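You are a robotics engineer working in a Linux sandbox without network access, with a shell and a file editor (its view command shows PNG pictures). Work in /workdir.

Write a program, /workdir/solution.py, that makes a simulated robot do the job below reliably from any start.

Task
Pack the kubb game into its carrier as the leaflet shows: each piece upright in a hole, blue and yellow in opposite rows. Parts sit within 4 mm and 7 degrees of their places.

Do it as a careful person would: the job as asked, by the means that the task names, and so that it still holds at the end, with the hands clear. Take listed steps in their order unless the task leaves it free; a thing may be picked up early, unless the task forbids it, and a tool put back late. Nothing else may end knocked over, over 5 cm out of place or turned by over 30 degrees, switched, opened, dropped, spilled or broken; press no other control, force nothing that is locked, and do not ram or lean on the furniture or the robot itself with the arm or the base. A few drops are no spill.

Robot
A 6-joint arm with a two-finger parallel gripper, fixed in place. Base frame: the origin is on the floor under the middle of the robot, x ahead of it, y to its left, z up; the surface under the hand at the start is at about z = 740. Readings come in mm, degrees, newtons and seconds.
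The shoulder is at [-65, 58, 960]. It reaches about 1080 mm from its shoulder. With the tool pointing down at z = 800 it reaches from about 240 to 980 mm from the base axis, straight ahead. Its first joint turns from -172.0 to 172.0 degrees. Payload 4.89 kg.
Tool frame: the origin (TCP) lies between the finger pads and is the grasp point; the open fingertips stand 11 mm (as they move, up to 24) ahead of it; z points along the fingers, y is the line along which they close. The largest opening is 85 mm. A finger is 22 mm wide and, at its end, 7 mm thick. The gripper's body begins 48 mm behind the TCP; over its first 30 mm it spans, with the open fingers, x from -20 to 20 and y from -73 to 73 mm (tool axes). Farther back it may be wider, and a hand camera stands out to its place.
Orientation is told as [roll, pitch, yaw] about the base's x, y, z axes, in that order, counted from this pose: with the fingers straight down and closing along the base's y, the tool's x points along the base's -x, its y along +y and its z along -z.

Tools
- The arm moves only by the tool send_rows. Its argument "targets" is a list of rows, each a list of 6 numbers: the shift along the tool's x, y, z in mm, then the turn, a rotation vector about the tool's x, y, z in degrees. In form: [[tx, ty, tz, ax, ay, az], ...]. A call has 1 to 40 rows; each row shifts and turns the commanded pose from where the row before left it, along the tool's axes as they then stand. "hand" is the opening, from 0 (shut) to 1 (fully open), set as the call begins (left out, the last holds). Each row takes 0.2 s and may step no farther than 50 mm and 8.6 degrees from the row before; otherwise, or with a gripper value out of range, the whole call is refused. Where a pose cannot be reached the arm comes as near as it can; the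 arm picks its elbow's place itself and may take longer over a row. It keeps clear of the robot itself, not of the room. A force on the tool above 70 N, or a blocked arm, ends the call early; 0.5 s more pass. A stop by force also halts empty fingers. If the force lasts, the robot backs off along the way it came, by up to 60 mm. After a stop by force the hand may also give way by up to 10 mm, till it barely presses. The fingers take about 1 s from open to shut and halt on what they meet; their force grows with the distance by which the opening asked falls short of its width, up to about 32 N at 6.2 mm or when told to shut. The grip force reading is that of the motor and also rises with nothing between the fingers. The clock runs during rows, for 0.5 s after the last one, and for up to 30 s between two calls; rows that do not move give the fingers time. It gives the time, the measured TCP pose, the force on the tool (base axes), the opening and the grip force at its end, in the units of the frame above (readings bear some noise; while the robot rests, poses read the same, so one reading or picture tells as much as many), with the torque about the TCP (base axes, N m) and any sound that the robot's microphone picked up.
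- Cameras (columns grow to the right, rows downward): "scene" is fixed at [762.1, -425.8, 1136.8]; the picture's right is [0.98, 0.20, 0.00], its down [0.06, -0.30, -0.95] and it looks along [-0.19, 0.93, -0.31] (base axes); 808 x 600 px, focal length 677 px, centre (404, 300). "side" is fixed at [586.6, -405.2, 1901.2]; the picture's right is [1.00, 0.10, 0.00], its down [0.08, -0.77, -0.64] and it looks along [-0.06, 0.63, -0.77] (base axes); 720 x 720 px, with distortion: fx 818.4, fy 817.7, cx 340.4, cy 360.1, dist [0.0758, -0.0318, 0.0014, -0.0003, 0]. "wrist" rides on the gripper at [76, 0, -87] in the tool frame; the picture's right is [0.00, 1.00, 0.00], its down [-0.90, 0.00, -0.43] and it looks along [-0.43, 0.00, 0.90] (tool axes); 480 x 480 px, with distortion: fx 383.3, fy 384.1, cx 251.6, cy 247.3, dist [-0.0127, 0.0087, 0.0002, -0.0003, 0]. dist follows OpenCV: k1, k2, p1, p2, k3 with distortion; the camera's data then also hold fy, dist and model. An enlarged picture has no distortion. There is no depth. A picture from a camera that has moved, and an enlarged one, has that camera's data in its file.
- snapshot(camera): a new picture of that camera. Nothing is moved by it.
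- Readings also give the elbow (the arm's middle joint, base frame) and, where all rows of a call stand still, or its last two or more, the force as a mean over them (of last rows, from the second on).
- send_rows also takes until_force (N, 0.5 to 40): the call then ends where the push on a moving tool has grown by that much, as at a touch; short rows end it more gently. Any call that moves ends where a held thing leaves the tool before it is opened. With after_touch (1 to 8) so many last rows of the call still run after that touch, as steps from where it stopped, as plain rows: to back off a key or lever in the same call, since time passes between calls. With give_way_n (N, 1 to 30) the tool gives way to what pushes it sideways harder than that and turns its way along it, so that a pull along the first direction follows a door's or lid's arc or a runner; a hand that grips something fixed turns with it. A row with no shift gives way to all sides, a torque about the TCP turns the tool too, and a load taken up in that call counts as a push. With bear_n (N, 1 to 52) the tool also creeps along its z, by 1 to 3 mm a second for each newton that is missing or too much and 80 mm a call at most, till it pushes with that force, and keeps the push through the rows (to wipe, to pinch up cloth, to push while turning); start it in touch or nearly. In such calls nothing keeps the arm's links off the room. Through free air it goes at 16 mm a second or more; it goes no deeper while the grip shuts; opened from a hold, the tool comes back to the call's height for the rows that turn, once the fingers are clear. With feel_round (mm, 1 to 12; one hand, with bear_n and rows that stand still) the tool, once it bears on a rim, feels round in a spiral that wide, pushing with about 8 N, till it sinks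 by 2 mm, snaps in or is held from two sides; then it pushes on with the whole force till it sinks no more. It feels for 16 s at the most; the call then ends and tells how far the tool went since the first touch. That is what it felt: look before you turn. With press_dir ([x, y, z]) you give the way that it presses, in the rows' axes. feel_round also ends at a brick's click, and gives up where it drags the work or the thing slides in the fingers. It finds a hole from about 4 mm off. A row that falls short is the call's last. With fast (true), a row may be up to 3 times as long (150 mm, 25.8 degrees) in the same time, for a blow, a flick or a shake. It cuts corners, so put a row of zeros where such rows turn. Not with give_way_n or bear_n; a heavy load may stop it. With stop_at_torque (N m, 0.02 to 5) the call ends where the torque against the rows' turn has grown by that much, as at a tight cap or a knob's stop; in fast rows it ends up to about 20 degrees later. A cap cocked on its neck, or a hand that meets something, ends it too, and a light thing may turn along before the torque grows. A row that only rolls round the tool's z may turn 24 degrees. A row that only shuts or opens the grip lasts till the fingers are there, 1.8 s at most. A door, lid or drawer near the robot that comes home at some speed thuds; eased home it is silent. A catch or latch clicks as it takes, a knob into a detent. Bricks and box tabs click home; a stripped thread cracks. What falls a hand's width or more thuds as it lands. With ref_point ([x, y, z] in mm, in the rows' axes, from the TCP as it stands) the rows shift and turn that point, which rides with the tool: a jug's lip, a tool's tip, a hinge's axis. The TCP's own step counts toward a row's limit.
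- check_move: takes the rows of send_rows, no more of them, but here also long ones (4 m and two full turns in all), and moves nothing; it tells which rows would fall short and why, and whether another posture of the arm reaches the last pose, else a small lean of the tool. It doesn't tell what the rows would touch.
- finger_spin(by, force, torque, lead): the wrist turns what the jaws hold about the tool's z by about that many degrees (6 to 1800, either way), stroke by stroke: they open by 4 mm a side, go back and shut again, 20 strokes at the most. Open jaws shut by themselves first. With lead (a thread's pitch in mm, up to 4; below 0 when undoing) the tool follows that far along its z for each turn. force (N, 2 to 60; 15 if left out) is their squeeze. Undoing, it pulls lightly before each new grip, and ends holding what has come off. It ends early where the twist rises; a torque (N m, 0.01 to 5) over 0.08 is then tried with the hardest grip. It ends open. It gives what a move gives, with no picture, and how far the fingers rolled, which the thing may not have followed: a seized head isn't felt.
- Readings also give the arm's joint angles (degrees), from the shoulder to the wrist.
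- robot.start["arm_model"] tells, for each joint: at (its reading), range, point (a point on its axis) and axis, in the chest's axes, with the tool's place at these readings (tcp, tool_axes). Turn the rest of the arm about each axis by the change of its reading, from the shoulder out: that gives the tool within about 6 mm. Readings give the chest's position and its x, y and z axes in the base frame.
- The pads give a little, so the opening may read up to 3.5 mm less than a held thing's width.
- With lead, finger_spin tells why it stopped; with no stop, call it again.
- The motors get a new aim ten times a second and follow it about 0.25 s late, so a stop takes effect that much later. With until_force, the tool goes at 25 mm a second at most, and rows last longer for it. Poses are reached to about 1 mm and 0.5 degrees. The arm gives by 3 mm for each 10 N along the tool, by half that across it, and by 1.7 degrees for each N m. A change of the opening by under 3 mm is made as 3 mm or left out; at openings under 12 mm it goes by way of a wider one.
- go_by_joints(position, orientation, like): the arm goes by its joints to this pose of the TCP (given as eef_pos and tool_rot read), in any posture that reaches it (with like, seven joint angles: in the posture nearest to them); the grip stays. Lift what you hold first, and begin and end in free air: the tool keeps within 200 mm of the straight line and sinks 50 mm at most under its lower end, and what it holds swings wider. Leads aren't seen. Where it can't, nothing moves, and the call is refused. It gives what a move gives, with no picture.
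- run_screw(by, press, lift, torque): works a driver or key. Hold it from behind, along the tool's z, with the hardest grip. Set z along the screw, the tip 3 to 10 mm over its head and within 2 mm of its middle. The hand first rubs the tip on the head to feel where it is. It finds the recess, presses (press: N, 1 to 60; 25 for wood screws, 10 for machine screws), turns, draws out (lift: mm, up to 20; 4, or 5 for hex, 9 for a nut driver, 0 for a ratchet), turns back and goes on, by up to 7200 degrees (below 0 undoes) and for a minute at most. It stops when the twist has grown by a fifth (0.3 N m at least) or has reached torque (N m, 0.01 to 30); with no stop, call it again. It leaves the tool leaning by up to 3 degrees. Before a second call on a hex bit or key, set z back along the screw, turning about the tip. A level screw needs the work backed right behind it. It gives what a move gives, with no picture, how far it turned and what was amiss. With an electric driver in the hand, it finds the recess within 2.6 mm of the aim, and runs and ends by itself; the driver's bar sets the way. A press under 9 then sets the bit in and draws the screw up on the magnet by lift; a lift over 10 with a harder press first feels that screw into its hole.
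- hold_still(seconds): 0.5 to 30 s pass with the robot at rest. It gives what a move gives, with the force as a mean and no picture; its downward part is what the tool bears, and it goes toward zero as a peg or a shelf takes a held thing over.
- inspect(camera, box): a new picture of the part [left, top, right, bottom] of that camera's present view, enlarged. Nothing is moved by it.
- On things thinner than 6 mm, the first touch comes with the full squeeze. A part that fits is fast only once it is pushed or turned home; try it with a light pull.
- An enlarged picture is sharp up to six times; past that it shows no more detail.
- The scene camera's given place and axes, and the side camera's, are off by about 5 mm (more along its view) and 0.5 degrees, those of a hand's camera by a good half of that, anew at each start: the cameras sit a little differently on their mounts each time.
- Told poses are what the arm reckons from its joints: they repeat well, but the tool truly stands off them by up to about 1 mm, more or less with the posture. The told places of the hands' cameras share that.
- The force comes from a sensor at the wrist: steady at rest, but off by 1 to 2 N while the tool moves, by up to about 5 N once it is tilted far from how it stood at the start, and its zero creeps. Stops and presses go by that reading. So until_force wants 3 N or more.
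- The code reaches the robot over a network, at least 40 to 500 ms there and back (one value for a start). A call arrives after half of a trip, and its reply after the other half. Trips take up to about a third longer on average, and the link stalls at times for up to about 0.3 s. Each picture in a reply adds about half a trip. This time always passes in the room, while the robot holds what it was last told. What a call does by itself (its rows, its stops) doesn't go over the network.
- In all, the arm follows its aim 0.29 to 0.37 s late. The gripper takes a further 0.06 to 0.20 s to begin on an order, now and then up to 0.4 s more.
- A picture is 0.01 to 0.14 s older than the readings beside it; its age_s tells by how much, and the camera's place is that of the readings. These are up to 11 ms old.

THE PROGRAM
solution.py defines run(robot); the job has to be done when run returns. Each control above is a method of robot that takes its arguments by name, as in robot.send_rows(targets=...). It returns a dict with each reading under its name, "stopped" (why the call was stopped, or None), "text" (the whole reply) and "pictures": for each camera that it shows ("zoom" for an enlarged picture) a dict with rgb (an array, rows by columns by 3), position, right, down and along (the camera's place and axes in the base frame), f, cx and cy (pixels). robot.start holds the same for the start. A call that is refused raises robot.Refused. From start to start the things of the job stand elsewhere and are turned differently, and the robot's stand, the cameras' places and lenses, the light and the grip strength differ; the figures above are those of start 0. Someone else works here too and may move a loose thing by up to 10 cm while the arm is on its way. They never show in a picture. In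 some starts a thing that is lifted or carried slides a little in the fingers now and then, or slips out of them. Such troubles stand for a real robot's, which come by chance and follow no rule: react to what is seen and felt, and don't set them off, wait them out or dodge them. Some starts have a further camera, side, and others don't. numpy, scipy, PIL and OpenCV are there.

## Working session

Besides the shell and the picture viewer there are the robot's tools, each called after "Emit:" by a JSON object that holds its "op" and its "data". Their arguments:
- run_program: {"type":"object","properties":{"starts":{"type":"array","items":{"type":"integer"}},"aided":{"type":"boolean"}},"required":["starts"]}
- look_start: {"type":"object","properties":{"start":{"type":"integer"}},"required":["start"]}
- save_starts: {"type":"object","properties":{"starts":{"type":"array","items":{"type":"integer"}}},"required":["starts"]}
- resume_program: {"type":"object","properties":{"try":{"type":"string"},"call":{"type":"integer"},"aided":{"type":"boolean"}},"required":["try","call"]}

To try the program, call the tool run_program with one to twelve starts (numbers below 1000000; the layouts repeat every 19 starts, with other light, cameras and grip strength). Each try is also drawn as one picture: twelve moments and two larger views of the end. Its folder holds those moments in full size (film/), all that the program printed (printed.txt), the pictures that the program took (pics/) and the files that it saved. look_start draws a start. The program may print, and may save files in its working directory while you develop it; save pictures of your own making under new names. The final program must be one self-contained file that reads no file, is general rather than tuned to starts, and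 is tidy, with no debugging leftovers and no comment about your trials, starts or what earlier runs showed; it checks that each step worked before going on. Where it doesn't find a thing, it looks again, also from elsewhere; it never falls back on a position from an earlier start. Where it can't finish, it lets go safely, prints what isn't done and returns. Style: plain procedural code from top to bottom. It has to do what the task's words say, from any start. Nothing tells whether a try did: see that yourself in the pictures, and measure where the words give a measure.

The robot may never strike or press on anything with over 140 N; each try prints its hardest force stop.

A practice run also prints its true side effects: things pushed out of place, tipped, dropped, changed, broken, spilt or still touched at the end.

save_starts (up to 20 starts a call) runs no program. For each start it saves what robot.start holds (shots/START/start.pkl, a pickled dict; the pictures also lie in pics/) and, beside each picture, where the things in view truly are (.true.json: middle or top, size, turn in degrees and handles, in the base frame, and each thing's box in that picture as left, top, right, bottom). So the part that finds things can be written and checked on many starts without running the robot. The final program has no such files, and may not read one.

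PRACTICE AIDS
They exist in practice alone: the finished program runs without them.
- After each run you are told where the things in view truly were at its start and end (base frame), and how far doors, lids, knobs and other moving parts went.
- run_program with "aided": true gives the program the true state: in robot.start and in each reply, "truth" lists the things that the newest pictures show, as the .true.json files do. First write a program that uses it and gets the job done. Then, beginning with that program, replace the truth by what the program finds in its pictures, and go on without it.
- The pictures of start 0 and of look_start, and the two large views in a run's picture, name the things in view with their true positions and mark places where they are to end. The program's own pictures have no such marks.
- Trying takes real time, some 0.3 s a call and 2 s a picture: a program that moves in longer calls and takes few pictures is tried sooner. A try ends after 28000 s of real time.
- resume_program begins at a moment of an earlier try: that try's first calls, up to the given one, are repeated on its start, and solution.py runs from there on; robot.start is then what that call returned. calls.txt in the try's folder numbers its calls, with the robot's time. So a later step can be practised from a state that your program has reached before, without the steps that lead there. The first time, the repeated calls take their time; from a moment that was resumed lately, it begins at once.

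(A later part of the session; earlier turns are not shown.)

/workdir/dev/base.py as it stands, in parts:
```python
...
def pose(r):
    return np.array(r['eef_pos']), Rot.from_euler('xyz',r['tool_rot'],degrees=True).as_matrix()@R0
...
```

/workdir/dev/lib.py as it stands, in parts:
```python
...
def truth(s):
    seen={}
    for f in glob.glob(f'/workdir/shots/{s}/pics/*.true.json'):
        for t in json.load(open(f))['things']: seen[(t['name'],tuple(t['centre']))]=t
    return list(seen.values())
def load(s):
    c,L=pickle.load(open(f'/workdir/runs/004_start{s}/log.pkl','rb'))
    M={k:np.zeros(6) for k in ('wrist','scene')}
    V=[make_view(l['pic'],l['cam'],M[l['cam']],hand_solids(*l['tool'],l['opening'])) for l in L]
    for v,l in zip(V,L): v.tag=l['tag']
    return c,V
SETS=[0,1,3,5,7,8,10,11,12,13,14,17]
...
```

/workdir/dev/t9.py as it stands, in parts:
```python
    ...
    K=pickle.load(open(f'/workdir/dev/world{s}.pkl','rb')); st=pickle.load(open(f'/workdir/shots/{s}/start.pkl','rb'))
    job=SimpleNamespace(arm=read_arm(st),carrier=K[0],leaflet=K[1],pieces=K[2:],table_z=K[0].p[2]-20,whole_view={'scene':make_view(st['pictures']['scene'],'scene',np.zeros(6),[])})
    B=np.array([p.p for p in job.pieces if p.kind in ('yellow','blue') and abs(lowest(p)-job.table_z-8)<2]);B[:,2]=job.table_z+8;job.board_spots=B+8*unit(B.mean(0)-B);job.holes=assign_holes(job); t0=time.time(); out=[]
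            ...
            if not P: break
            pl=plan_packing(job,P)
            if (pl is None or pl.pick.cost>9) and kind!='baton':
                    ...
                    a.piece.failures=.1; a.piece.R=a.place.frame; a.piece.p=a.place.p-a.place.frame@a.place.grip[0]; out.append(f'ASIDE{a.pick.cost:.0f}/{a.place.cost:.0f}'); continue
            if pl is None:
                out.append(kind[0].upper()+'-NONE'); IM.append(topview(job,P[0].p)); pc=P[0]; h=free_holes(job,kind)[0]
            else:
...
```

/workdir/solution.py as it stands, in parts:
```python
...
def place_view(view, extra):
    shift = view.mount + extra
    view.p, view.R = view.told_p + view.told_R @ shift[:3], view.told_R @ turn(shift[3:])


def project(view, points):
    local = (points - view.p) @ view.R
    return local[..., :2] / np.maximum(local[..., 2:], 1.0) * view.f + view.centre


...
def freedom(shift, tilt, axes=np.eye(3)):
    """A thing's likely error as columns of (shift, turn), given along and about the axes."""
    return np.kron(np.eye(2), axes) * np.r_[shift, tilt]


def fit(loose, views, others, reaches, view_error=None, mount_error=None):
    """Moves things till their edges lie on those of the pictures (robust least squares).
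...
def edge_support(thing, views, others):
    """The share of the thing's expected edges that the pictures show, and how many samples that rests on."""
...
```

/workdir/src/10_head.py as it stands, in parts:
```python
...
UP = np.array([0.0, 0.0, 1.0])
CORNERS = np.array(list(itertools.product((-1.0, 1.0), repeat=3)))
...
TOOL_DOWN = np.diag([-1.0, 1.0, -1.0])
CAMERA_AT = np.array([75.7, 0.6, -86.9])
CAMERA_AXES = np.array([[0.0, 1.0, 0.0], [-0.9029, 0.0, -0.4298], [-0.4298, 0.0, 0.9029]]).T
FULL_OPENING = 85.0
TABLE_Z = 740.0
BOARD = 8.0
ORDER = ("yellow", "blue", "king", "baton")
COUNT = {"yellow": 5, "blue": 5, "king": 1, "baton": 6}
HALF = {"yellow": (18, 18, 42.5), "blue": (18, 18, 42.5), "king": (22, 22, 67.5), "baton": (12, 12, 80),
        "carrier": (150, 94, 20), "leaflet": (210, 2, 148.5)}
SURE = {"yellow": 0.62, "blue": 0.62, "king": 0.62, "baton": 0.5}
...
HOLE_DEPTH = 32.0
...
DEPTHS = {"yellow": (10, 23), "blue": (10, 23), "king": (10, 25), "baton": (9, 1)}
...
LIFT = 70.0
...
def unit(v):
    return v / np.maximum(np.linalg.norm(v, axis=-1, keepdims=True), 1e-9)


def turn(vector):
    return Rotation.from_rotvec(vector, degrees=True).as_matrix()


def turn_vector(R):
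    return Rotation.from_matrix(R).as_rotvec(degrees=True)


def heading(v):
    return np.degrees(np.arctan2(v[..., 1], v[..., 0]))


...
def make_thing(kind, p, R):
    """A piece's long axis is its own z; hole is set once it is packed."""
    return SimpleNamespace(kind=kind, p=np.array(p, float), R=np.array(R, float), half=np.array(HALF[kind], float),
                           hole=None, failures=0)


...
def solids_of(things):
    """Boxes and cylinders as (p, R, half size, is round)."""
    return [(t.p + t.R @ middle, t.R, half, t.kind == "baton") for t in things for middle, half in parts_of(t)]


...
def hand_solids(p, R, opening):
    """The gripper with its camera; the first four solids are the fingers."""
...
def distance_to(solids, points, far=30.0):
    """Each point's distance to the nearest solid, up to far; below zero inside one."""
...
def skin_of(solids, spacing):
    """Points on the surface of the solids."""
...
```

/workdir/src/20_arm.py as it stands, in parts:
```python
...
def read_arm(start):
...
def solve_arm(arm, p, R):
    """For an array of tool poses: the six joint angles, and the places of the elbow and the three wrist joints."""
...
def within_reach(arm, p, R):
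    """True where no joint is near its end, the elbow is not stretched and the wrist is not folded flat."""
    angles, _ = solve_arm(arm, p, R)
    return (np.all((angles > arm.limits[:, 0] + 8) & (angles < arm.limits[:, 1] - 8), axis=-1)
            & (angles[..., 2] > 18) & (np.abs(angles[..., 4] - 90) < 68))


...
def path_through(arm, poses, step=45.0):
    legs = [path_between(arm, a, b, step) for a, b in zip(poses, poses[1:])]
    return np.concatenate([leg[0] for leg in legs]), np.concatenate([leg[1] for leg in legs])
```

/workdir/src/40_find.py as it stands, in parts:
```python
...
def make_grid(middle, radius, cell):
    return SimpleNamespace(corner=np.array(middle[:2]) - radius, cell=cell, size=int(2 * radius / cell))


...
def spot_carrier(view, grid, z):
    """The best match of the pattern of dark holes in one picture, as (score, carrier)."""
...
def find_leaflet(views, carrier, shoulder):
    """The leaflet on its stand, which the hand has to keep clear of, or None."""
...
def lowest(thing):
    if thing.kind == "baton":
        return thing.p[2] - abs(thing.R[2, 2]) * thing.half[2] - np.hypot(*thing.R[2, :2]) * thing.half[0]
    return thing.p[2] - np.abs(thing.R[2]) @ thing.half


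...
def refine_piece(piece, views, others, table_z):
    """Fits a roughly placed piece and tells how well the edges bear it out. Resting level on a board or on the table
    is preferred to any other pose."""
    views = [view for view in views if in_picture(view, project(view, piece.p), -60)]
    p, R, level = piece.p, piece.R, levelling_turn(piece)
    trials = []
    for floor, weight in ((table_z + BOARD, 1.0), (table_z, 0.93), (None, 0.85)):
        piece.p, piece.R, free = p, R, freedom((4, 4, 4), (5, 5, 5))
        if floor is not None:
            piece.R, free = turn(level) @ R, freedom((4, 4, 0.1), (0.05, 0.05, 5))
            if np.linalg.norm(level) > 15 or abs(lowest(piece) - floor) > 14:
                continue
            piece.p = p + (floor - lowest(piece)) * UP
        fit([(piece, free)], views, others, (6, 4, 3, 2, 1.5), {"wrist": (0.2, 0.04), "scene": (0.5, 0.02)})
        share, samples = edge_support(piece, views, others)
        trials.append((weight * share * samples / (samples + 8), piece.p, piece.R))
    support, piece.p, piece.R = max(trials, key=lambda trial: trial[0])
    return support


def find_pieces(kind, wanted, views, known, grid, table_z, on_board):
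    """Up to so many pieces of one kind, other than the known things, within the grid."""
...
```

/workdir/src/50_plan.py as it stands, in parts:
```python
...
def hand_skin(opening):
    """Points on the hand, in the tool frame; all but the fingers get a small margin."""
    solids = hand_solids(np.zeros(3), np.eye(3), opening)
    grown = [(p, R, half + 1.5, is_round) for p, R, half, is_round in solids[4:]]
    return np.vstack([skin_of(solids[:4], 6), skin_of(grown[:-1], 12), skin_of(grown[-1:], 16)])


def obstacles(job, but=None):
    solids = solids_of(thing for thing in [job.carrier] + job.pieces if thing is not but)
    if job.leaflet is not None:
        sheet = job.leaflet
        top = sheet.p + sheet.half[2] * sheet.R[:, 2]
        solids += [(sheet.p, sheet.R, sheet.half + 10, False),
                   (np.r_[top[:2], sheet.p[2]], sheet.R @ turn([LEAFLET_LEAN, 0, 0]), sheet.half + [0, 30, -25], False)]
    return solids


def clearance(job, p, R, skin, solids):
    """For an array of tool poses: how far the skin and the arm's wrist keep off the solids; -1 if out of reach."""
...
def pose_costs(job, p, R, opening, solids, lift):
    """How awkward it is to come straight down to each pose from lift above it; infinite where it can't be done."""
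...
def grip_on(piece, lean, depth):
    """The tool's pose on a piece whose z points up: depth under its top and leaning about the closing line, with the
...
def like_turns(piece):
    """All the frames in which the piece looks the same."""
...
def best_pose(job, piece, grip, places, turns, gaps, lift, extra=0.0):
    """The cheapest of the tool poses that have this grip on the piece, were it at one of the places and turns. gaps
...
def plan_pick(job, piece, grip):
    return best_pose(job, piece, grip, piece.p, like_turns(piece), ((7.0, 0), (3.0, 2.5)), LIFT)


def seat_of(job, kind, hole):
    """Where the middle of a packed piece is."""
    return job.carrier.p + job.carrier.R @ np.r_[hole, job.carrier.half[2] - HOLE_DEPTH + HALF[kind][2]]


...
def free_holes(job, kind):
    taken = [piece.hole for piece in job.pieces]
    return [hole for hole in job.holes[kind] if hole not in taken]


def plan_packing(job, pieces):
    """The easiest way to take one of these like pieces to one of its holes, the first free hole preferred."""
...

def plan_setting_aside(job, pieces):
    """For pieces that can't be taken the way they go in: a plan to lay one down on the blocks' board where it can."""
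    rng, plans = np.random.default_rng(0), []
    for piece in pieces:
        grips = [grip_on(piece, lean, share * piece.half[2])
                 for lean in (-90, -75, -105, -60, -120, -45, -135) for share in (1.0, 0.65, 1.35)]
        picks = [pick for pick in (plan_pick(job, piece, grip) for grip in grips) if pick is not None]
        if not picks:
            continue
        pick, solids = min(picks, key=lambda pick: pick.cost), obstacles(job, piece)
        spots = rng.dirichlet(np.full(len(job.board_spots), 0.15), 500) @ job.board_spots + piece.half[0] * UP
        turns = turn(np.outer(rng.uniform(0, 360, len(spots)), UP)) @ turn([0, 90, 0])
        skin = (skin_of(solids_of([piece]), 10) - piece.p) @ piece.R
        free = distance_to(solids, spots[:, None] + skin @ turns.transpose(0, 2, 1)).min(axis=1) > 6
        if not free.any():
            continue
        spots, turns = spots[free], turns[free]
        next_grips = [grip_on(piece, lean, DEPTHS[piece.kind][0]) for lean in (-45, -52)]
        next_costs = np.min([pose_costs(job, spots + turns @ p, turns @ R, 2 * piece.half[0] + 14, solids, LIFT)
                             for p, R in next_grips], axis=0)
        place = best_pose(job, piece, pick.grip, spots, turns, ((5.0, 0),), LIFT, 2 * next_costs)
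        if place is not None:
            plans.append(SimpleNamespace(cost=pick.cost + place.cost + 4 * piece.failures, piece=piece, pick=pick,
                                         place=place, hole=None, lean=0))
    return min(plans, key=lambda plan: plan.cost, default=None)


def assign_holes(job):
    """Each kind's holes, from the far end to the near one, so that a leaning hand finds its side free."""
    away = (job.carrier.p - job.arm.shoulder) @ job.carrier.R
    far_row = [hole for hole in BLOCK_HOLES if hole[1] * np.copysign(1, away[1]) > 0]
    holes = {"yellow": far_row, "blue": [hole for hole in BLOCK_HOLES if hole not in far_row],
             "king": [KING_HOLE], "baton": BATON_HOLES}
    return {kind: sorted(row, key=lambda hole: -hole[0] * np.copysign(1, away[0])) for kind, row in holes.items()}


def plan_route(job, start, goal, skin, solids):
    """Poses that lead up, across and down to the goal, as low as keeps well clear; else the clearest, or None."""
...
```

View /workdir/pics/a.jpg

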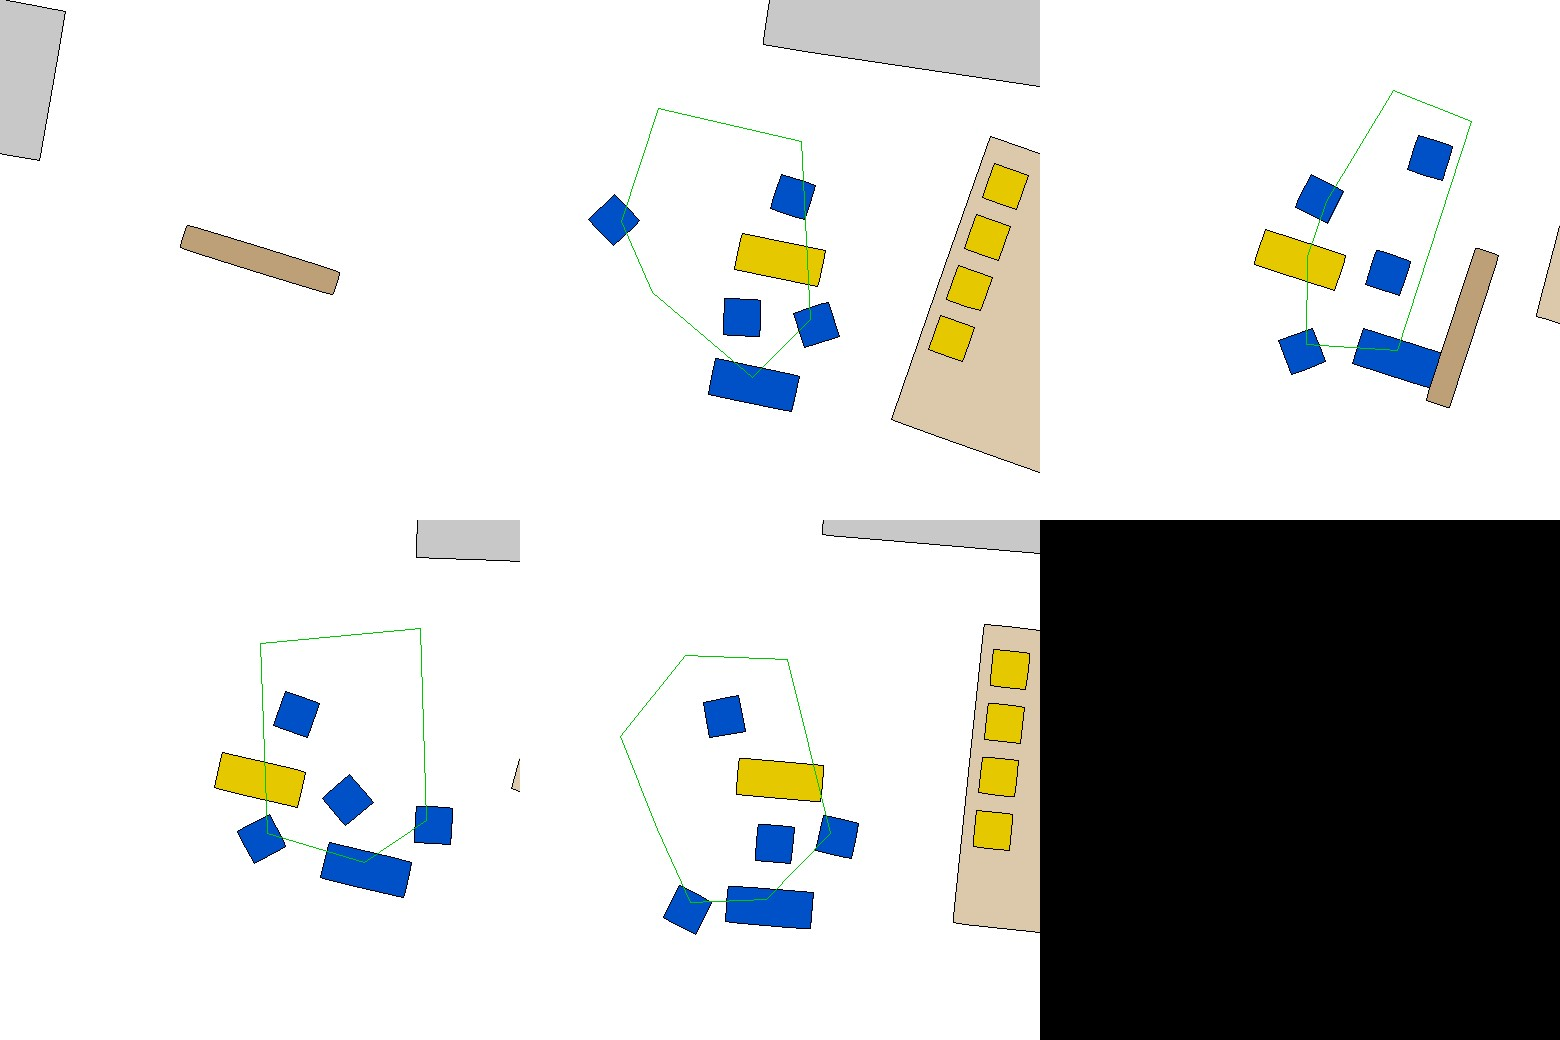

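```bash
cd /workdir && cat > dev/t10.py <<'EOF'
exec(open('/workdir/dev/lib.py').read())
for s in range(19):
    st=pickle.load(open(f'/workdir/shots/{s}/start.pkl','rb')); arm=read_arm(st)
    T=truth(s); B=np.array([t['centre'] for t in T if 'baton' in t['name']],float)
    r=np.linalg.norm((B-arm.shoulder)[:,:2],axis=1); B=B[np.argsort(r)]
    d=unit(np.linalg.svd(B-B.mean(0))[2][0]); d*=np.sign(d@(B[-1]-B[0]))
    far=B[-1]+52*d*0; ax=np.cross(UP,d)
    out=[]
    for f in (far,far+52*d):
      pc=make_thing('baton',f,np.c_[np.cross(d,ax),d,ax]); F=like_turns(pc)
      for lean in (-60,-45,-30):
        g=grip_on(pc,lean,9); p,R=pc.p+F@g[0],F@g[1]; ok=R[:,2,2]<0
        A=solve_arm(arm,p[ok],R[ok])[0]; A2=solve_arm(arm,p[ok]+70*UP,R[ok])[0]; i=A[:,2].argmax()
        out.append(f'{A[i,2]:.0f}/{A2[i,2]:.0f} w{A[i,4]:.0f}')
    print(s,np.sort(r).round(),out)
EOF
python dev/t10.py; python - <<'EOF'
exec(open('/workdir/dev/lib.py').read())
for s in SETS:
    K=pickle.load(open(f'/workdir/dev/world{s}.pkl','rb'));print(s,np.sort([np.hypot(*(p.p[:2]-[60,0])) for p in K if p.kind=='baton']).round())
EOF
```

```text
0 [694. 739. 785. 831. 878.] ['60/59 w118', '61/62 w132', '59/61 w147', '43/42 w118', '45/45 w133', '43/45 w147']
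1 [697. 743. 789. 837. 883.] ['57/56 w118', '59/59 w133', '57/59 w147', '40/38 w118', '42/42 w133', '39/42 w147']
2 [490. 539. 588. 639. 689.] ['95/93 w120', '94/94 w135', '92/93 w150', '84/83 w120', '83/83 w135', '81/82 w150']
3 [667. 714. 762. 810. 858.] ['61/60 w119', '62/62 w133', '60/62 w148', '45/43 w119', '46/46 w134', '44/46 w149']
4 [545. 587. 630. 675. 719.] ['97/96 w117', '98/98 w132', '96/98 w146', '87/86 w117', '88/88 w132', '86/88 w146']
5 [645. 695. 745. 795. 846.] ['58/57 w120', '58/57 w135', '56/57 w150', '41/39 w120', '40/39 w135', '37/39 w150']
6 [673. 719. 766. 813. 862.] ['62/61 w118', '63/63 w133', '61/63 w148', '46/44 w118', '47/47 w133', '45/47 w148']
7 [586. 631. 678. 726. 773.] ['83/82 w118', '83/84 w133', '82/83 w148', '71/70 w119', '72/72 w133', '70/72 w148']
8 [695. 744. 794. 844. 894.] ['44/42 w119', '44/44 w135', '42/43 w150', '15/9 w119', '15/14 w135', '7/13 w150']
9 [650. 700. 751. 802. 853.] ['54/53 w120', '53/53 w135', '51/52 w150', '35/32 w120', '33/33 w135', '30/31 w150']
10 [623. 661. 701. 744. 787.] ['87/87 w115', '89/90 w129', '87/89 w142', '77/76 w116', '79/79 w130', '77/79 w143']
11 [486. 536. 585. 635. 686.] ['95/94 w120', '94/94 w135', '92/93 w150', '84/83 w120', '84/83 w135', '82/83 w150']
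12 [564. 610. 655. 702. 750.] ['88/87 w118', '89/89 w133', '87/89 w148', '77/76 w118', '78/78 w133', '76/78 w148']
13 [633. 683. 732. 782. 833.] ['63/62 w119', '63/63 w135', '61/62 w150', '47/46 w119', '47/47 w135', '45/46 w150']
14 [713. 757. 801. 847. 894.] ['57/56 w117', '59/59 w132', '57/59 w146', '39/37 w118', '42/42 w132', '39/42 w146']
15 [520. 570. 622. 673. 724.] ['84/82 w120', '82/82 w135', '80/81 w150', '72/71 w120', '71/70 w135', '68/69 w150']
16 [652. 702. 753. 803. 854.] ['55/53 w120', '54/54 w135', '52/53 w150', '36/34 w120', '35/34 w135', '32/33 w150']
17 [653. 699. 747. 796. 844.] ['65/64 w119', '66/66 w134', '64/66 w148', '50/48 w119', '51/51 w134', '49/51 w149']
18 [621. 668. 716. 765. 813.] ['72/71 w119', '72/72 w134', '71/72 w149', '58/57 w119', '59/59 w134', '57/59 w149']
0 [693. 738. 784. 830. 878. 926.]
1 [698. 743. 790. 837. 884. 932.]
3 [667. 713. 761. 810. 858. 907.]
5 [645. 695. 746. 796. 846. 898.]
7 [588. 632. 679. 726. 774. 825.]
8 [695. 745. 795. 845. 895. 952.]
10 [626. 665. 705. 746. 792. 830.]
11 [486. 535. 586. 636. 686. 737.]
12 [565. 610. 656. 666. 755. 799.]
13 [633. 683. 733. 783. 833. 884.]
14 [712. 759. 801. 847. 893. 940.]
17 [654. 701. 749. 797. 845. 895.]
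```

```bash
cd /workdir && ls runs/004_start0 runs/004_start0/pics | head -50; cat runs/004_start0/calls.txt | head -12; f=$(ls runs/004_start0/pics/*zoom*.json | grep -v true | head -1); cat $f; df -h /workdir | tail -1; du -sh runs
```

```text
runs/004_start0:
calls.txt
film
film.png
log.pkl
pics
printed.txt
solution.py

runs/004_start0/pics:
000_scene.json
000_scene.png
000_side.json
000_side.png
000_wrist.json
000_wrist.png
004_zoom.json
004_zoom.png
005_zoom.json
005_zoom.png
007_zoom.json
007_zoom.png
010_zoom.json
010_zoom.png
012_zoom.json
012_zoom.png
015_zoom.json
015_zoom.png
017_zoom.json
017_zoom.png
020_zoom.json
020_zoom.png
022_zoom.json
022_zoom.png
025_zoom.json
025_zoom.png
026_zoom.json
026_zoom.png
027_zoom.json
027_zoom.png
029_zoom.json
029_zoom.png
032_zoom.json
032_zoom.png
035_zoom.json
035_zoom.png
1 2.5 s send_rows
2 7.0 s send_rows
3 7.2 s inspect
4 7.3 s inspect
5 10.7 s send_rows
6 10.9 s inspect
7 13.7 s send_rows
8 13.8 s inspect
9 17.2 s send_rows
10 17.3 s inspect
11 20.2 s send_rows
12 20.3 s inspect
{"position": [709.2, 86.9, 1222.4], "right": [0.6367, 0.7711, -0.0022], "down": [0.7438, -0.6133, 0.2658], "along": [0.2036, -0.1709, -0.9641], "f": 381.4, "cx": 251.3, "cy": 247.3, "age_s": 0.029}/dev/vda        252G  1.8G   80G   3% /
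363M	runs
```

```bash
cd /workdir && sed -i 's/(angles\[..., 2\] > 18)/(angles[..., 2] > 8)/; s/arm.limits\[:, 0\] + 8) & (angles < arm.limits\[:, 1\] - 8)/arm.limits[:, 0] + 6) \& (angles < arm.limits[:, 1] - 6)/' src/20_arm.py && cat > src/60_robot.py <<'EOF'
# ---------------------------------------------------------------- moving and looking

def tool_pose(job):
    turned = Rotation.from_euler("xyz", job.reading["tool_rot"], degrees=True).as_matrix()
    return np.array(job.reading["eef_pos"], float), turned @ TOOL_DOWN


def move(job, poses, opening=None, step=45.0, rest=1, **options):
    """Takes the tool, and the held piece with it, through the poses; False if it was stopped on the way."""
    p, R = tool_pose(job)
    rows = []
    if poses:
        for next_p, next_R in zip(*path_through(job.arm, [(p, R)] + list(poses), step)):
            rows.append(np.r_[(next_p - p) @ R, turn_vector(R.T @ next_R)].tolist())
            p, R = next_p, next_R
    rows += [[0.0] * 6] * rest
    if opening is not None:
        options["hand"] = float(min(opening / FULL_OPENING, 1.0))
    for first in range(0, len(rows), 40):
        job.reading = job.robot.send_rows(targets=rows[first:first + 40], **options)
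        if job.reading["stopped"]:
            break
    if job.held is not None:
        p, R = tool_pose(job)
        job.held.R = R @ job.grip[1].T
        job.held.p = p - job.held.R @ job.grip[0]
    return not job.reading["stopped"]


def rise(job, height, **options):
    p, R = tool_pose(job)
    return move(job, [(p + height * UP, R)], **options)


def note_grip(job):
    """Stores the tool's pose in the held piece's frame."""
    p, R = tool_pose(job)
    job.grip = (p - job.held.p) @ job.held.R, job.held.R.T @ R


def still_held(job):
    return abs(job.reading["opening"] + 1 - 2 * job.held.half[0]) < 4


def travel(job, goal, opening=None):
    """Goes to the goal over everything that is known; False if there is no way or the arm was stopped."""
    start = tool_pose(job)
    skins = [hand_skin(round(width)) for width in (job.reading["opening"], opening) if width is not None]
    if job.held is not None:
        skins.append((skin_of(solids_of([job.held]), 12) - start[0]) @ start[1])
    route = plan_route(job, start, goal, np.vstack(skins), obstacles(job, job.held))
    return route is not None and move(job, route, opening)


def look(job, camera, things=None):
    """A new picture, enlarged to just show the things if some are given."""
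    p, R = tool_pose(job)
    whole = job.whole_view[camera]
    size = np.array(whole.rgb.shape[1::-1])
    low, high = np.zeros(2), size
    if things:
        if camera == "wrist":
            whole.told_p, whole.told_R = p + R @ CAMERA_AT, R @ CAMERA_AXES
        place_view(whole, np.zeros(6))
        pixels = project(whole, np.vstack([t.p + (CORNERS * (t.half + 12)) @ t.R.T for t in things]))
        span = size * np.clip(np.max(np.ptp(pixels, axis=0) / size), 0.17, 1)
        low = np.clip((pixels.min(axis=0) + pixels.max(axis=0) - span) / 2, 0, size - span)
        high = low + span
    picture = job.robot.inspect(camera=camera, box=np.r_[low, high].round().astype(int).tolist())["pictures"]["zoom"]
    joints = [(joint, np.eye(3), np.full(3, 55.0), False) for joint in solve_arm(job.arm, p, R)[1]]
    return make_view(picture, camera, whole.mount, hand_solids(p, R, job.reading["opening"]) + joints)


def look_from(job, target, distance, yaw, pitch, things=None):
    """A list of the wrist picture that faces the target, or an empty one if the arm can't get there. yaw counts from
    the side that faces the robot. The pose is drawn in or pushed out till it is within reach and clear."""
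    outward = unit((target - job.arm.shoulder) * [1, 1, 0])
    R = turn((heading(outward) + yaw) * UP) @ turn([0, pitch, 0]) @ TOOL_DOWN
    p = target - R @ (CAMERA_AT + distance * CAMERA_AXES[:, 2])
    places = p - np.outer(sorted(range(-300, 500, 20), key=abs), outward)
    turns = np.tile(R, (len(places), 1, 1))
    fair = clearance(job, places, turns, hand_skin(FULL_OPENING), obstacles(job)) > 25
    fair &= solve_arm(job.arm, places, turns)[0][:, 2] > 25
    if fair.any() and travel(job, (places[fair.argmax()], R), FULL_OPENING):
        return [look(job, "wrist", things)]
    return []


EOF
cat > src/65_track.py <<'EOF'
# ---------------------------------------------------------------- keeping track of things

def things_of(job):
    return [job.carrier] + job.pieces + ([job.leaflet] if job.leaflet else [])


def loose_pieces(job, kind=None):
    return [t for t in job.pieces if t.hole is None and t is not job.held and kind in (None, t.kind)]


def missing(job, kind):
    return COUNT[kind] - sum(piece.kind == kind for piece in job.pieces)


def forget(job, piece):
    job.pieces = [other for other in job.pieces if other is not piece]
    job.lost_at = np.r_[piece.p[:2], job.table_z + 20]
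    if piece is job.held:
        job.held = None


def follow_carrier(job):
    for piece in job.pieces:
        if piece.hole is not None:
            piece.p, piece.R = seat_of(job, piece.kind, piece.hole), job.carrier.R


def hole_under(job, piece):
    """The hole, of those meant for it, in which the piece stands upright and fully down, or None."""
    upright = piece.R[2, 2] if piece.kind == "king" else abs(piece.R[2, 2])
    for hole in job.holes[piece.kind]:
        if upright > np.cos(np.radians(5)) and np.linalg.norm(piece.p - seat_of(job, piece.kind, hole)) < 4:
            return hole
    return None


def track_carrier(job, views):
    """Checks that the carrier is where it was, and finds it again if not; False if these views don't show it."""
    carrier = job.carrier
    was = carrier.p, carrier.R
    share, samples = edge_support(carrier, views, things_of(job))
    DEBUG and print("  carrier", round(share, 2), samples)
    if share > 0.6 or samples < 60:
        return True
    for view in [None] + views:
        if view is not None:
            spotted = spot_carrier(view, make_grid(was[0], 340, 2.5), was[0][2] + carrier.half[2])[1]
            carrier.p, carrier.R = spotted.p, spotted.R @ turn(180 * UP * (spotted.R[:, 0] @ was[1][:, 0] < 0))
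        for reaches in ((10, 8, 6, 4), (3, 2, 1.5, 1)):
            follow_carrier(job)
            fit([(carrier, freedom((10, 10, 0.1), (0.02, 0.02, 3)))], views, things_of(job), reaches, VIEW_ERROR)
        follow_carrier(job)
        share, samples = edge_support(carrier, views, things_of(job))
        DEBUG and print("  carrier again", round(share, 2), samples, (carrier.p - was[0]).round(1))
        if share > 0.6 and samples >= 60:
            return True
    carrier.p, carrier.R = was
    follow_carrier(job)
    return False


def drop_moved_pieces(job, views):
    """Forgets the loose pieces that these views should show but don't."""
    for piece in loose_pieces(job):
        share, samples = edge_support(piece, views, things_of(job))
        if samples > 25 and share < SURE[piece.kind] - 0.1:
            was = piece.p
            support = refine_piece(piece, views, things_of(job), job.table_z)
            DEBUG and print("  doubt", piece.kind, was.round(), round(share, 2), samples, round(support, 2), (piece.p - was).round(1))
            if support < SURE[piece.kind]:
                forget(job, piece)


def add_missing_pieces(job, views, middle, radius):
    for on_board, kind in itertools.product((True, False), ("king", "blue", "yellow", "baton")):
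        job.pieces += find_pieces(kind, missing(job, kind), views, things_of(job), make_grid(middle, radius, 5),
                                  job.table_z, on_board)


def sweep(job, middle, passes):
    """Wrist pictures from high up along an arc round the robot, to and fro; a pass is (yaw, pitch, bearings)."""
    views = []
    for yaw, pitch, bearings in passes:
        targets = job.arm.shoulder + turn(np.outer(bearings, UP)) @ (middle - job.arm.shoulder)
        if np.linalg.norm(targets[[0, -1]] - tool_pose(job)[0], axis=1).argmin():
            targets = targets[::-1]
        for target in targets:
            views += look_from(job, target, 480, yaw, pitch)
    return views


def survey(job):
    """Finds the carrier, the leaflet and the pieces, and on them the cameras' true mounts; False with no carrier."""
    top = TABLE_Z + 2 * HALF["carrier"][2]
    rise(job, max(TABLE_Z + 360 - tool_pose(job)[0][2], 0))
    score, carrier = spot_carrier(look(job, "scene"), make_grid(job.arm.shoulder, 1100, 4), top)
    if score < 0.35:
        views = sweep(job, np.r_[tool_pose(job)[0][:2], top], [(0, 10, range(-80, 81, 20))])
        score, carrier = max((spot_carrier(view, make_grid(view.p, 500, 3), top) for view in views),
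                             key=lambda spotted: spotted[0], default=(0, None))
        if score < 0.35:
            return False
    views = sweep(job, carrier.p, [(-120, 25, range(-38, 39, 19)), (-30, 12, range(-33, 34, 22))])
    job.leaflet = find_leaflet(views + [look(job, "scene")], carrier, job.arm.shoulder)
    job.carrier = carrier = max((spot_carrier(view, make_grid(carrier.p, 300, 3), top) for view in views),
                                key=lambda spotted: spotted[0], default=(0, carrier))[1]
    close = [view for yaw, pitch in ((-110, 5), (0, -15), (110, 5)) for view in look_from(job, carrier.p, 350, yaw, pitch)]
    views += close
    free = freedom((10, 10, 3), (0.05, 0.05, 3))
    fit([(carrier, free)], close, [], (10, 8, 6, 4, 3, 2), VIEW_ERROR, MOUNT_ERROR)
    fit([(carrier, free)], views, [], (3, 2, 1.5, 1), VIEW_ERROR, MOUNT_ERROR)
    job.table_z = lowest(carrier)
    add_missing_pieces(job, views, carrier.p, 750)
    for camera in set(job.whole_view) - {"wrist"}:
        view = look(job, camera, [carrier])
        top = carrier.p + carrier.half[2] * UP
        score, seen = spot_carrier(view, make_grid(top, 260, 2), top[2])
        if score > 0.35:
            right, down = (project(view, np.r_[seen.p[:2], top[2]]) - project(view, top)) / view.f
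            view.mount[3:5] = np.degrees([down, -right])
            place_view(view, np.zeros(6))
        fit([(carrier, 0 * free)], [view], things_of(job), (4, 3, 3, 2, 1.5), None, MOUNT_ERROR)
        views += [view, look(job, camera, things_of(job))]
    fit([(thing, freedom((3, 3, 0.3), (0.05, 0.05, 3))) for thing in [carrier] + job.pieces], views, things_of(job),
        (4, 3, 2, 1.5, 1, 1), VIEW_ERROR, MOUNT_ERROR)
    job.table_z = lowest(carrier)
    job.holes = assign_holes(job)
    spots = np.array([np.r_[t.p[:2], job.table_z + BOARD] for t in job.pieces
                      if t.kind in ("yellow", "blue") and abs(lowest(t) - job.table_z - BOARD) < 2]).reshape(-1, 3)
    job.board_spots = spots + 5 * unit(spots.mean(axis=0) - spots)
    return True


def search(job, thorough):
    """Looks from several sides round the place where something went missing, or over the whole table."""
    if thorough:
        middle, radius = job.carrier.p, 750
        views = sweep(job, middle, [(job.rng.uniform(-140, 140), 20, range(-48, 49, 16)) for _ in range(2)])
    else:
        middle, radius = job.lost_at, 300
        yaws = np.array([-100, 0, 100]) * np.copysign(1, solve_arm(job.arm, *tool_pose(job))[0][5])
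        views = [view for yaw in yaws + job.rng.uniform(-25, 25) for view in look_from(job, middle, 400, yaw, 10)]
    views.append(look(job, "scene", things_of(job)))
    job.lost_at = None
    track_carrier(job, views)
    drop_moved_pieces(job, views)
    add_missing_pieces(job, views, middle, radius)
    for piece in loose_pieces(job):
        piece.hole = hole_under(job, piece)
    if not any(missing(job, kind) for kind in ORDER):
        job.lost_at = None


def measure_in_hand(job):
    """Measures the held piece and the carrier together; False if the piece's edges don't bear the result out."""
    piece, carrier = job.held, job.carrier
    views = [look(job, "wrist")] + [look(job, camera, [piece, carrier]) for camera in job.whole_view if camera != "wrist"]
    if not track_carrier(job, views):
        return False
    R = tool_pose(job)[1]
    errors = {"wrist": (0.1, 0.03), "scene": (1.0, 0.02), "side": (1.0, 0.02)}
    was = piece.p, piece.R, carrier.p
    DEBUG and note("in_hand", job, views)
    fit([(piece, freedom((1.5, 0.3, 1.5), (0.15, 1.5, 0.2), R)), (carrier, freedom((0.5, 0.5, 0.3), (0.02, 0.02, 0.15)))],
        views, things_of(job), (4, 3, 2, 1.5, 1, 1), errors)
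    follow_carrier(job)
    note_grip(job)
    share, samples = edge_support(piece, views, things_of(job))
    DEBUG and print("  in hand", ((piece.p - was[0]) @ was[1]).round(1), (turn_vector(piece.R @ was[1].T) @ was[1]).round(1), "carrier", (carrier.p - was[2]).round(1),
                    [tuple(np.round(edge_support(piece, [v], things_of(job)), 2).tolist()) for v in views])
    return share > SURE[piece.kind] - 0.1


EOF
cat > src/70_act.py <<'EOF'
# ---------------------------------------------------------------- taking and placing

def pick_up(job, plan):
    """Takes the plan's piece after a close look; False if things weren't as expected."""
    piece, pick = plan.piece, plan.pick
    if not travel(job, (pick.p + LIFT * UP, pick.R), pick.opening):
        return False
    views = [look(job, "wrist"), look(job, "scene", [t for t in job.pieces if np.linalg.norm(t.p - piece.p) < 200])]
    DEBUG and note("hover", job, views, piece)
    drop_moved_pieces(job, views)
    if job.lost_at is not None:
        return False
    was = piece.p
    support = refine_piece(piece, views, things_of(job), job.table_z)
    DEBUG and print("  close", round(support, 2), (piece.p - was).round(1))
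    if support < SURE[piece.kind]:
        forget(job, piece)
        return False
    piece.R = max(like_turns(piece), key=lambda frame: np.sum(frame * pick.frame))
    p, R = piece.p + piece.R @ pick.grip[0], piece.R @ pick.grip[1]
    if clearance(job, p[None], R[None], hand_skin(pick.opening), obstacles(job, piece))[0] < 0.3:
        return False
    move(job, [(p + (LIFT - 10) * UP, R)], rest=0)
    if not move(job, [(p, R)], step=5, until_force=6):
        move(job, [(p + LIFT * UP, R)])
        forget(job, piece)
        return False
    move(job, [], 0, rest=3)
    job.held = piece
    if still_held(job):
        p, R = tool_pose(job)
        piece.p = piece.p - (piece.p - p) @ R[:, 1] * R[:, 1]
        piece.R = turn(np.degrees(np.cross(piece.R[:, 1], R[:, 1]))) @ piece.R
        note_grip(job)
        DEBUG and note("gripped", job, [look(job, "wrist")], piece)
        if rise(job, LIFT, step=25, rest=0) and still_held(job):
            return True
    forget(job, piece)
    move(job, [], max(pick.opening, job.reading["opening"] + 6), rest=2)
    rise(job, LIFT)
    return False


def aim(job, hole, spin, height):
    """The tool pose that holds the piece upright with its foot at this height above the carrier's top."""
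    frame = job.carrier.R @ spin
    return seat_of(job, job.held.kind, hole) + (HOLE_DEPTH + height) * UP + frame @ job.grip[0], frame @ job.grip[1]


def foot_of(piece):
    return piece.p - piece.half[2] * piece.R[:, 2]


def foot_height(job):
    return (foot_of(job.held) - job.carrier.p) @ job.carrier.R[:, 2] - job.carrier.half[2]


def settle_at(job, pose):
    """Repeats a small move till the held piece's foot is where the pose would have it."""
    frame = pose[1] @ job.grip[1].T
    wanted = pose[0] - frame @ (job.grip[0] + job.held.half[2] * UP)
    for _ in range(3):
        if not move(job, [pose], step=20):
            return False
        DEBUG and print("   settle", (foot_of(job.held) - wanted).round(2), turn_vector(job.held.R @ frame.T).round(2))
        if np.linalg.norm((foot_of(job.held) - wanted)[:2]) < 0.2:
            break
    return True


def insert(job, hole, spin):
    """Lowers the held piece into the hole by touch, trying a little aside when it meets the rim."""
    nudge = np.zeros(3)
    for attempt in range(14):
        p, R = aim(job, hole, spin, 3)
        if not settle_at(job, (p + nudge, R)) or not still_held(job):
            return False
        free = job.reading
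        if rise(job, -8, step=1.2, rest=2, until_force=3):
            DEBUG and print("   entered", attempt, (nudge @ job.held.R).round(1), np.subtract(job.reading["contact_force"], free["contact_force"]).round(1))
            rise(job, 3 - HOLE_DEPTH - foot_height(job), step=4, rest=0, until_force=12)
            DEBUG and print("   deep", foot_height(job).round(1), np.subtract(job.reading["contact_force"], free["contact_force"]).round(1))
            rise(job, -2 - HOLE_DEPTH - foot_height(job), step=1, rest=0, until_force=4)
            DEBUG and print("   bottom", foot_height(job).round(1), np.subtract(job.reading["contact_force"], free["contact_force"]).round(1))
            if foot_height(job) < 3 - HOLE_DEPTH:
                return True
            rise(job, 3 - foot_height(job), step=10)
        else:
            force = np.subtract(job.reading["contact_force"], free["contact_force"])
            torque = 1000 * np.subtract(job.reading["torque"], free["torque"]) - np.cross(foot_of(job.held) - tool_pose(job)[0], force)
            touch = np.cross(UP, torque) / max(force[2], 1.0)
            DEBUG and print("   rim", attempt, (nudge @ job.held.R).round(1), foot_height(job).round(1), force.round(1), (touch @ job.held.R).round(1), job.reading["torque"])
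            rise(job, 3, rest=0)
        nudge = turn(137.5 * attempt * UP) @ job.held.R[:, 0] * 0.6 * np.sqrt(attempt + 2)
    return False


def pack_held(job, plan):
    """Carries the held piece to its hole, puts it in and lets go; False if it is still held or was lost."""
    piece, hole, spin = job.held, plan.hole, job.carrier.R.T @ plan.place.frame
    high = 2 * piece.half[2] - HOLE_DEPTH + 15
    for height in (high, 8):
        if not (travel(job, aim(job, hole, spin, height)) and still_held(job) and measure_in_hand(job)):
            return False
    if not insert(job, hole, spin):
        return False
    job.held, piece.hole = None, hole
    follow_carrier(job)
    move(job, [], plan.place.opening, rest=2)
    rise(job, LIFT, step=30)
    return True


def set_down(job, place):
    """Stands or lays the held piece on the board and lets go; False if it is still held or was lost."""
    middle = place.p - place.frame @ place.grip[0]
    p, R = middle + place.frame @ job.grip[0], place.frame @ job.grip[1]
    if not (travel(job, (p + 20 * UP, R)) and still_held(job)):
        return False
    rise(job, -24, step=2, rest=0, until_force=3)
    job.held = None
    move(job, [], place.opening, rest=2)
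    rise(job, LIFT, step=30)
    return True


EOF
cat > src/90_run.py <<'EOF'
# ---------------------------------------------------------------- the job

def run(robot):
    job = SimpleNamespace(robot=robot, reading=robot.start, arm=read_arm(robot.start), rng=np.random.default_rng(0),
                          whole_view={camera: make_view(picture, camera, np.zeros(6), [])
                                      for camera, picture in robot.start["pictures"].items()},
                          table_z=TABLE_Z, carrier=None, leaflet=None, pieces=[], held=None, grip=None, lost_at=None)
    if not survey(job):
        print("Nothing is packed: the carrier was not found.")
        return
    DEBUG and note("survey", job, [])
    DEBUG and print("survey", [missing(job, kind) for kind in ORDER], job.table_z)
    for kind in ORDER:
        for _ in range(COUNT[kind] + 5):
            if not free_holes(job, kind):
                break
            if job.lost_at is not None or not loose_pieces(job, kind):
                search(job, job.lost_at is None)
                DEBUG and print("search", [missing(job, kind) for kind in ORDER])
                continue
            plan = plan_step(job, loose_pieces(job, kind))
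            if plan is None:
                print("no plan", kind)
                break
            DEBUG and print(plan.piece.kind, plan.piece.p.round(), plan.hole, plan.lean, round(plan.pick.cost), round(plan.place.cost), job.reading["time_s"])
            if not pick_up(job, plan):
                DEBUG and print("  PICK FAILED", job.reading["stopped"], job.reading["opening"])
                plan.piece.failures += 1
                continue
            if not (set_down(job, plan.place) if plan.hole is None else pack_held(job, plan)):
                DEBUG and print("  PLACE FAILED", job.reading["stopped"], job.reading["opening"])
                if still_held(job):
                    return
                forget(job, job.held)
EOF
python - <<'EOF'
s=open('/workdir/src/50_plan.py').read()
a=s.index('def plan_setting_aside'); b=s.index('def assign_holes')
s=s[:a]+'''def plan_rest(job, piece, grip, keep_clear=()):
    """A free place on the blocks' board for a piece in this grip, from which it can then be taken to be packed."""
    if len(job.board_spots) < 2:
        return None
    stands = piece.kind != "baton" and grip[1][2, 2] < -0.7
    solids = obstacles(job, piece)
    spots = job.rng.dirichlet(np.full(len(job.board_spots), 0.15), 600) @ job.board_spots
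    spots += piece.half[2 if stands else 0] * UP
    turns = turn(np.outer(job.rng.uniform(0, 360, len(spots)), UP))
    turns = turns @ turn([0, 0 if stands else np.copysign(90, grip[1][0, 2]), 0])
    skin = spots[:, None] + (skin_of(solids_of([piece]), 10) - piece.p) @ piece.R @ turns.transpose(0, 2, 1)
    room = distance_to(solids + list(keep_clear), skin).min(axis=1)
    if room.max() <= 8:
        return None
    spots, turns, room = spots[room > 8], turns[room > 8], room[room > 8]
    next_grips = [grip_on(piece, lean, DEPTHS[piece.kind][0]) for lean in ((0, -20) if stands else (-45, -52))]
    next_costs = np.min([pose_costs(job, spots + frames @ p, frames @ R, 2 * piece.half[0] + 14, solids, LIFT)
                         for p, R in next_grips for frames in (turns, turns @ turn(180 * UP))], axis=0)
    return best_pose(job, piece, grip, spots, turns, ((5.0, 0),), LIFT, next_costs + 30 / room)


def plan_setting_aside(job, piece, keep_clear=()):
    """A plan to move the piece to a better place on the board, or None."""
    if abs(piece.R[2, 2]) > 0.7:
        grips = [grip_on(piece, lean, DEPTHS[piece.kind][0]) for lean in LEANS]
    else:
        grips = [grip_on(piece, lean, share * piece.half[2])
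                 for lean in (-90, -75, -105, -60, -120, -135) for share in (1.0, 0.65, 1.35)]
    picks = [pick for pick in (plan_pick(job, piece, grip) for grip in grips) if pick is not None]
    for pick in sorted(picks, key=lambda pick: pick.cost)[:3]:
        place = plan_rest(job, piece, pick.grip, keep_clear)
        if place is not None:
            return SimpleNamespace(cost=pick.cost + place.cost + 4 * piece.failures + 8, piece=piece, pick=pick,
                                   place=place, hole=None, lean=0)
    return None


def plan_step(job, pieces):
    """The next move for these like pieces: to pack one or, where that is tight, first to move it or a neighbour."""
    plans = [plan_packing(job, pieces)]
    if plans[0] is None or plans[0].pick.cost > 8:
        for piece in pieces:
            plans.append(plan_setting_aside(job, piece))
            near = [t for t in job.pieces if t is not piece and t.hole is None and np.linalg.norm(t.p - piece.p) < 150]
            for gone in list(itertools.combinations(near, 1)) + list(itertools.combinations(near, 2)):
                cleared = SimpleNamespace(**vars(job))
                cleared.pieces = [t for t in job.pieces if not any(t is other for other in gone)]
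                picks = [plan_pick(cleared, piece, grip_on(piece, lean, DEPTHS[piece.kind][0])) for lean in (-52, 0)]
                for pick in [pick for pick in picks if pick is not None and pick.cost < 6][:1]:
                    hand = hand_solids(pick.p, pick.R, pick.opening)
                    if all(distance_to(hand, skin_of(solids_of([t]), 8)).min() < 6 for t in gone):
                        plans.append(plan_setting_aside(job, gone[0], hand))
                        if plans[-1] is not None:
                            plans[-1].cost += 6 * (len(gone) - 1)
    return min((plan for plan in plans if plan is not None), key=lambda plan: plan.cost, default=None)


'''+s[b:]
s=s.replace("for thing in [job.carrier] + job.pieces if thing is not but)","for thing in [job.carrier] + job.pieces if thing is not None and thing is not but)")
open('/workdir/src/50_plan.py','w').write(s)
s=open('/workdir/src/10_head.py').read()
s=s.replace('''
LEANS =''','''VIEW_ERROR = {"wrist": (0.25, 0.05), "scene": (0.3, 0.01), "side": (0.3, 0.01)}
MOUNT_ERROR = {"wrist": (3, 0.4), "scene": (6, 0.5), "side": (6, 0.5)}

LEANS =''')
open('/workdir/src/10_head.py','w').write(s)
s=open('/workdir/src/40_find.py').read()
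s=s.replace('{"wrist": (0.2, 0.04), "scene": (0.5, 0.02)}','VIEW_ERROR')
open('/workdir/src/40_find.py','w').write(s)
s=open('dev/t9.py').read()
a=s.index("            pl=plan_packing"); b=s.index("            if pl is None:\n")
s=s[:a]+'''            pl=plan_step(job,P)
            if pl is not None and pl.hole is None and len(out)<30:
                a=pl; a.piece.failures+=.5; a.piece.R=a.place.frame; a.piece.p=a.place.p-a.place.frame@a.place.grip[0]; out.append(f'ASIDE-{a.piece.kind}{a.pick.cost:.0f}/{a.place.cost:.0f}'); continue
'''+s[b:]
s=s.replace("job=SimpleNamespace(","job=SimpleNamespace(rng=np.random.default_rng(0),")
open('dev/t9.py','w').write(s)
EOF
export OMP_NUM_THREADS=1 OPENBLAS_NUM_THREADS=1; (python dev/t9.py 0 1 3 5 7 8 > /tmp/a.txt 2>&1 &  python dev/t9.py 10 11 12 13 14 17 > /tmp/b.txt 2>&1; wait); cat /tmp/a.txt /tmp/b.txt | sed -E 's/ [ybk]-?[0-9]+,[0-9]+:[1-5]\/[1-5]\b/ ./g'
cat > dev/tail.py <<'EOF'


DEBUG = True
import pickle, copy, time, traceback
CALLS = [0]; NOTES = []; OUT = []; SHORT = []
_print = print
def print(*a):
    OUT.append(f"[{CALLS[0]}] " + " ".join(str(x) for x in a))
_mv = make_view
def make_view(*a):
    v = _mv(*a); v.call = CALLS[0]; VIEWS[v.call] = (v.camera, v.blockers); return v
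VIEWS = {}
def note(tag, job, views, piece=None):
    d = {k: v for k, v in vars(job).items() if k not in ("robot", "whole_view", "reading")}
    d["reading"] = {k: v for k, v in job.reading.items() if k != "pictures"}
    NOTES.append(copy.deepcopy((tag, CALLS[0], d, [v.call for v in views], piece, {c: v.mount for c, v in job.whole_view.items()})))
class Spy:
    def __init__(s, r): s.r = r; s.start = r.start; s.Refused = r.Refused
    def __getattr__(s, n):
        def f(**k):
            CALLS[0] += 1; r = getattr(s.r, n)(**k)
            if n != "inspect":
                extra = {a: b for a, b in r.items() if a not in ("stopped", "text", "time_s", "eef_pos", "tool_rot", "contact_force", "torque", "opening", "grasp_force", "joint angles", "elbow", "pictures", "chest position", "chest axes", "truth")}
                if (r["stopped"] and "until_force" not in k) or any("mean" not in a for a in extra): print("  !!", r["stopped"], extra, r["opening"], r["eef_pos"])
                TEXTS.append(f"[{CALLS[0]}] {n} {len(k.get('targets', []))} { {a: b for a, b in k.items() if a != 'targets'} }\n{r['text']}")
            return r
        return f
TEXTS = []
_run = run
def run(robot):
    np.set_printoptions(suppress=True)
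    t0 = time.process_time()
    try: _run(Spy(robot))
    except Exception: print("CRASH", traceback.format_exc()[-700:])
    open("log.txt", "w").write("\n".join(OUT) + "\n"); open("texts.txt", "w").write("\n".join(TEXTS))
    pickle.dump((NOTES, VIEWS), open("notes.pkl", "wb"))
    _print("calls", CALLS[0], "cpu", round(time.process_time() - t0), OUT[-1][-300:])
EOF
cat > mk.sh <<'EOF'
cat /workdir/src/*.py /workdir/dev/tail.py > /workdir/solution.py; python -m pyflakes /workdir/solution.py 2>/dev/null; python -m py_compile /workdir/solution.py
EOF
sh mk.sh
```

```text
0 yaw 7 5 s . . . . . . . . . . . . . b-45,1:4/6 . . .
1 yaw 14 5 s . . . . . . . . . . . . . b-45,1:4/7 . . .
3 yaw 156 5 s . . . . ASIDE-blue1/3 . . . . . . . . . . . . .
5 yaw 166 5 s . . . y-52,10:7/2 ASIDE-blue1/3 . . . . . . . . . .!R . . .
7 yaw 86 5 s . . . .* y-60,10:3/12 . . . . . . . . . . . .
8 yaw 2 6 s . . . ASIDE-blue2/4 . . . . . . . . . . . . . B-NONE
10 yaw 85 6 s . . . . ASIDE-blue1/3 y-60,10:3/12 . . . . . . . . b-45,1:3/7 . . .
11 yaw 161 6 s . . . ASIDE-blue1/3 . ASIDE-blue1/3 . . . . . . . . . . . . .
12 yaw 75 5 s . . . . ASIDE-blue1/4 y-30,10:6/2 . . . . . . . . . . . .
13 yaw 74 6 s . . . ASIDE-blue1/4 . Y-NONE . . . . . . . . . . . .
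14 yaw 18 5 s . . . . ASIDE-blue1/3 . . . . . . . . . b-45,1:2/7 . . .
17 yaw 174 6 s . . . . ASIDE-blue1/3 . . . . . . . . . .!R . . .
```

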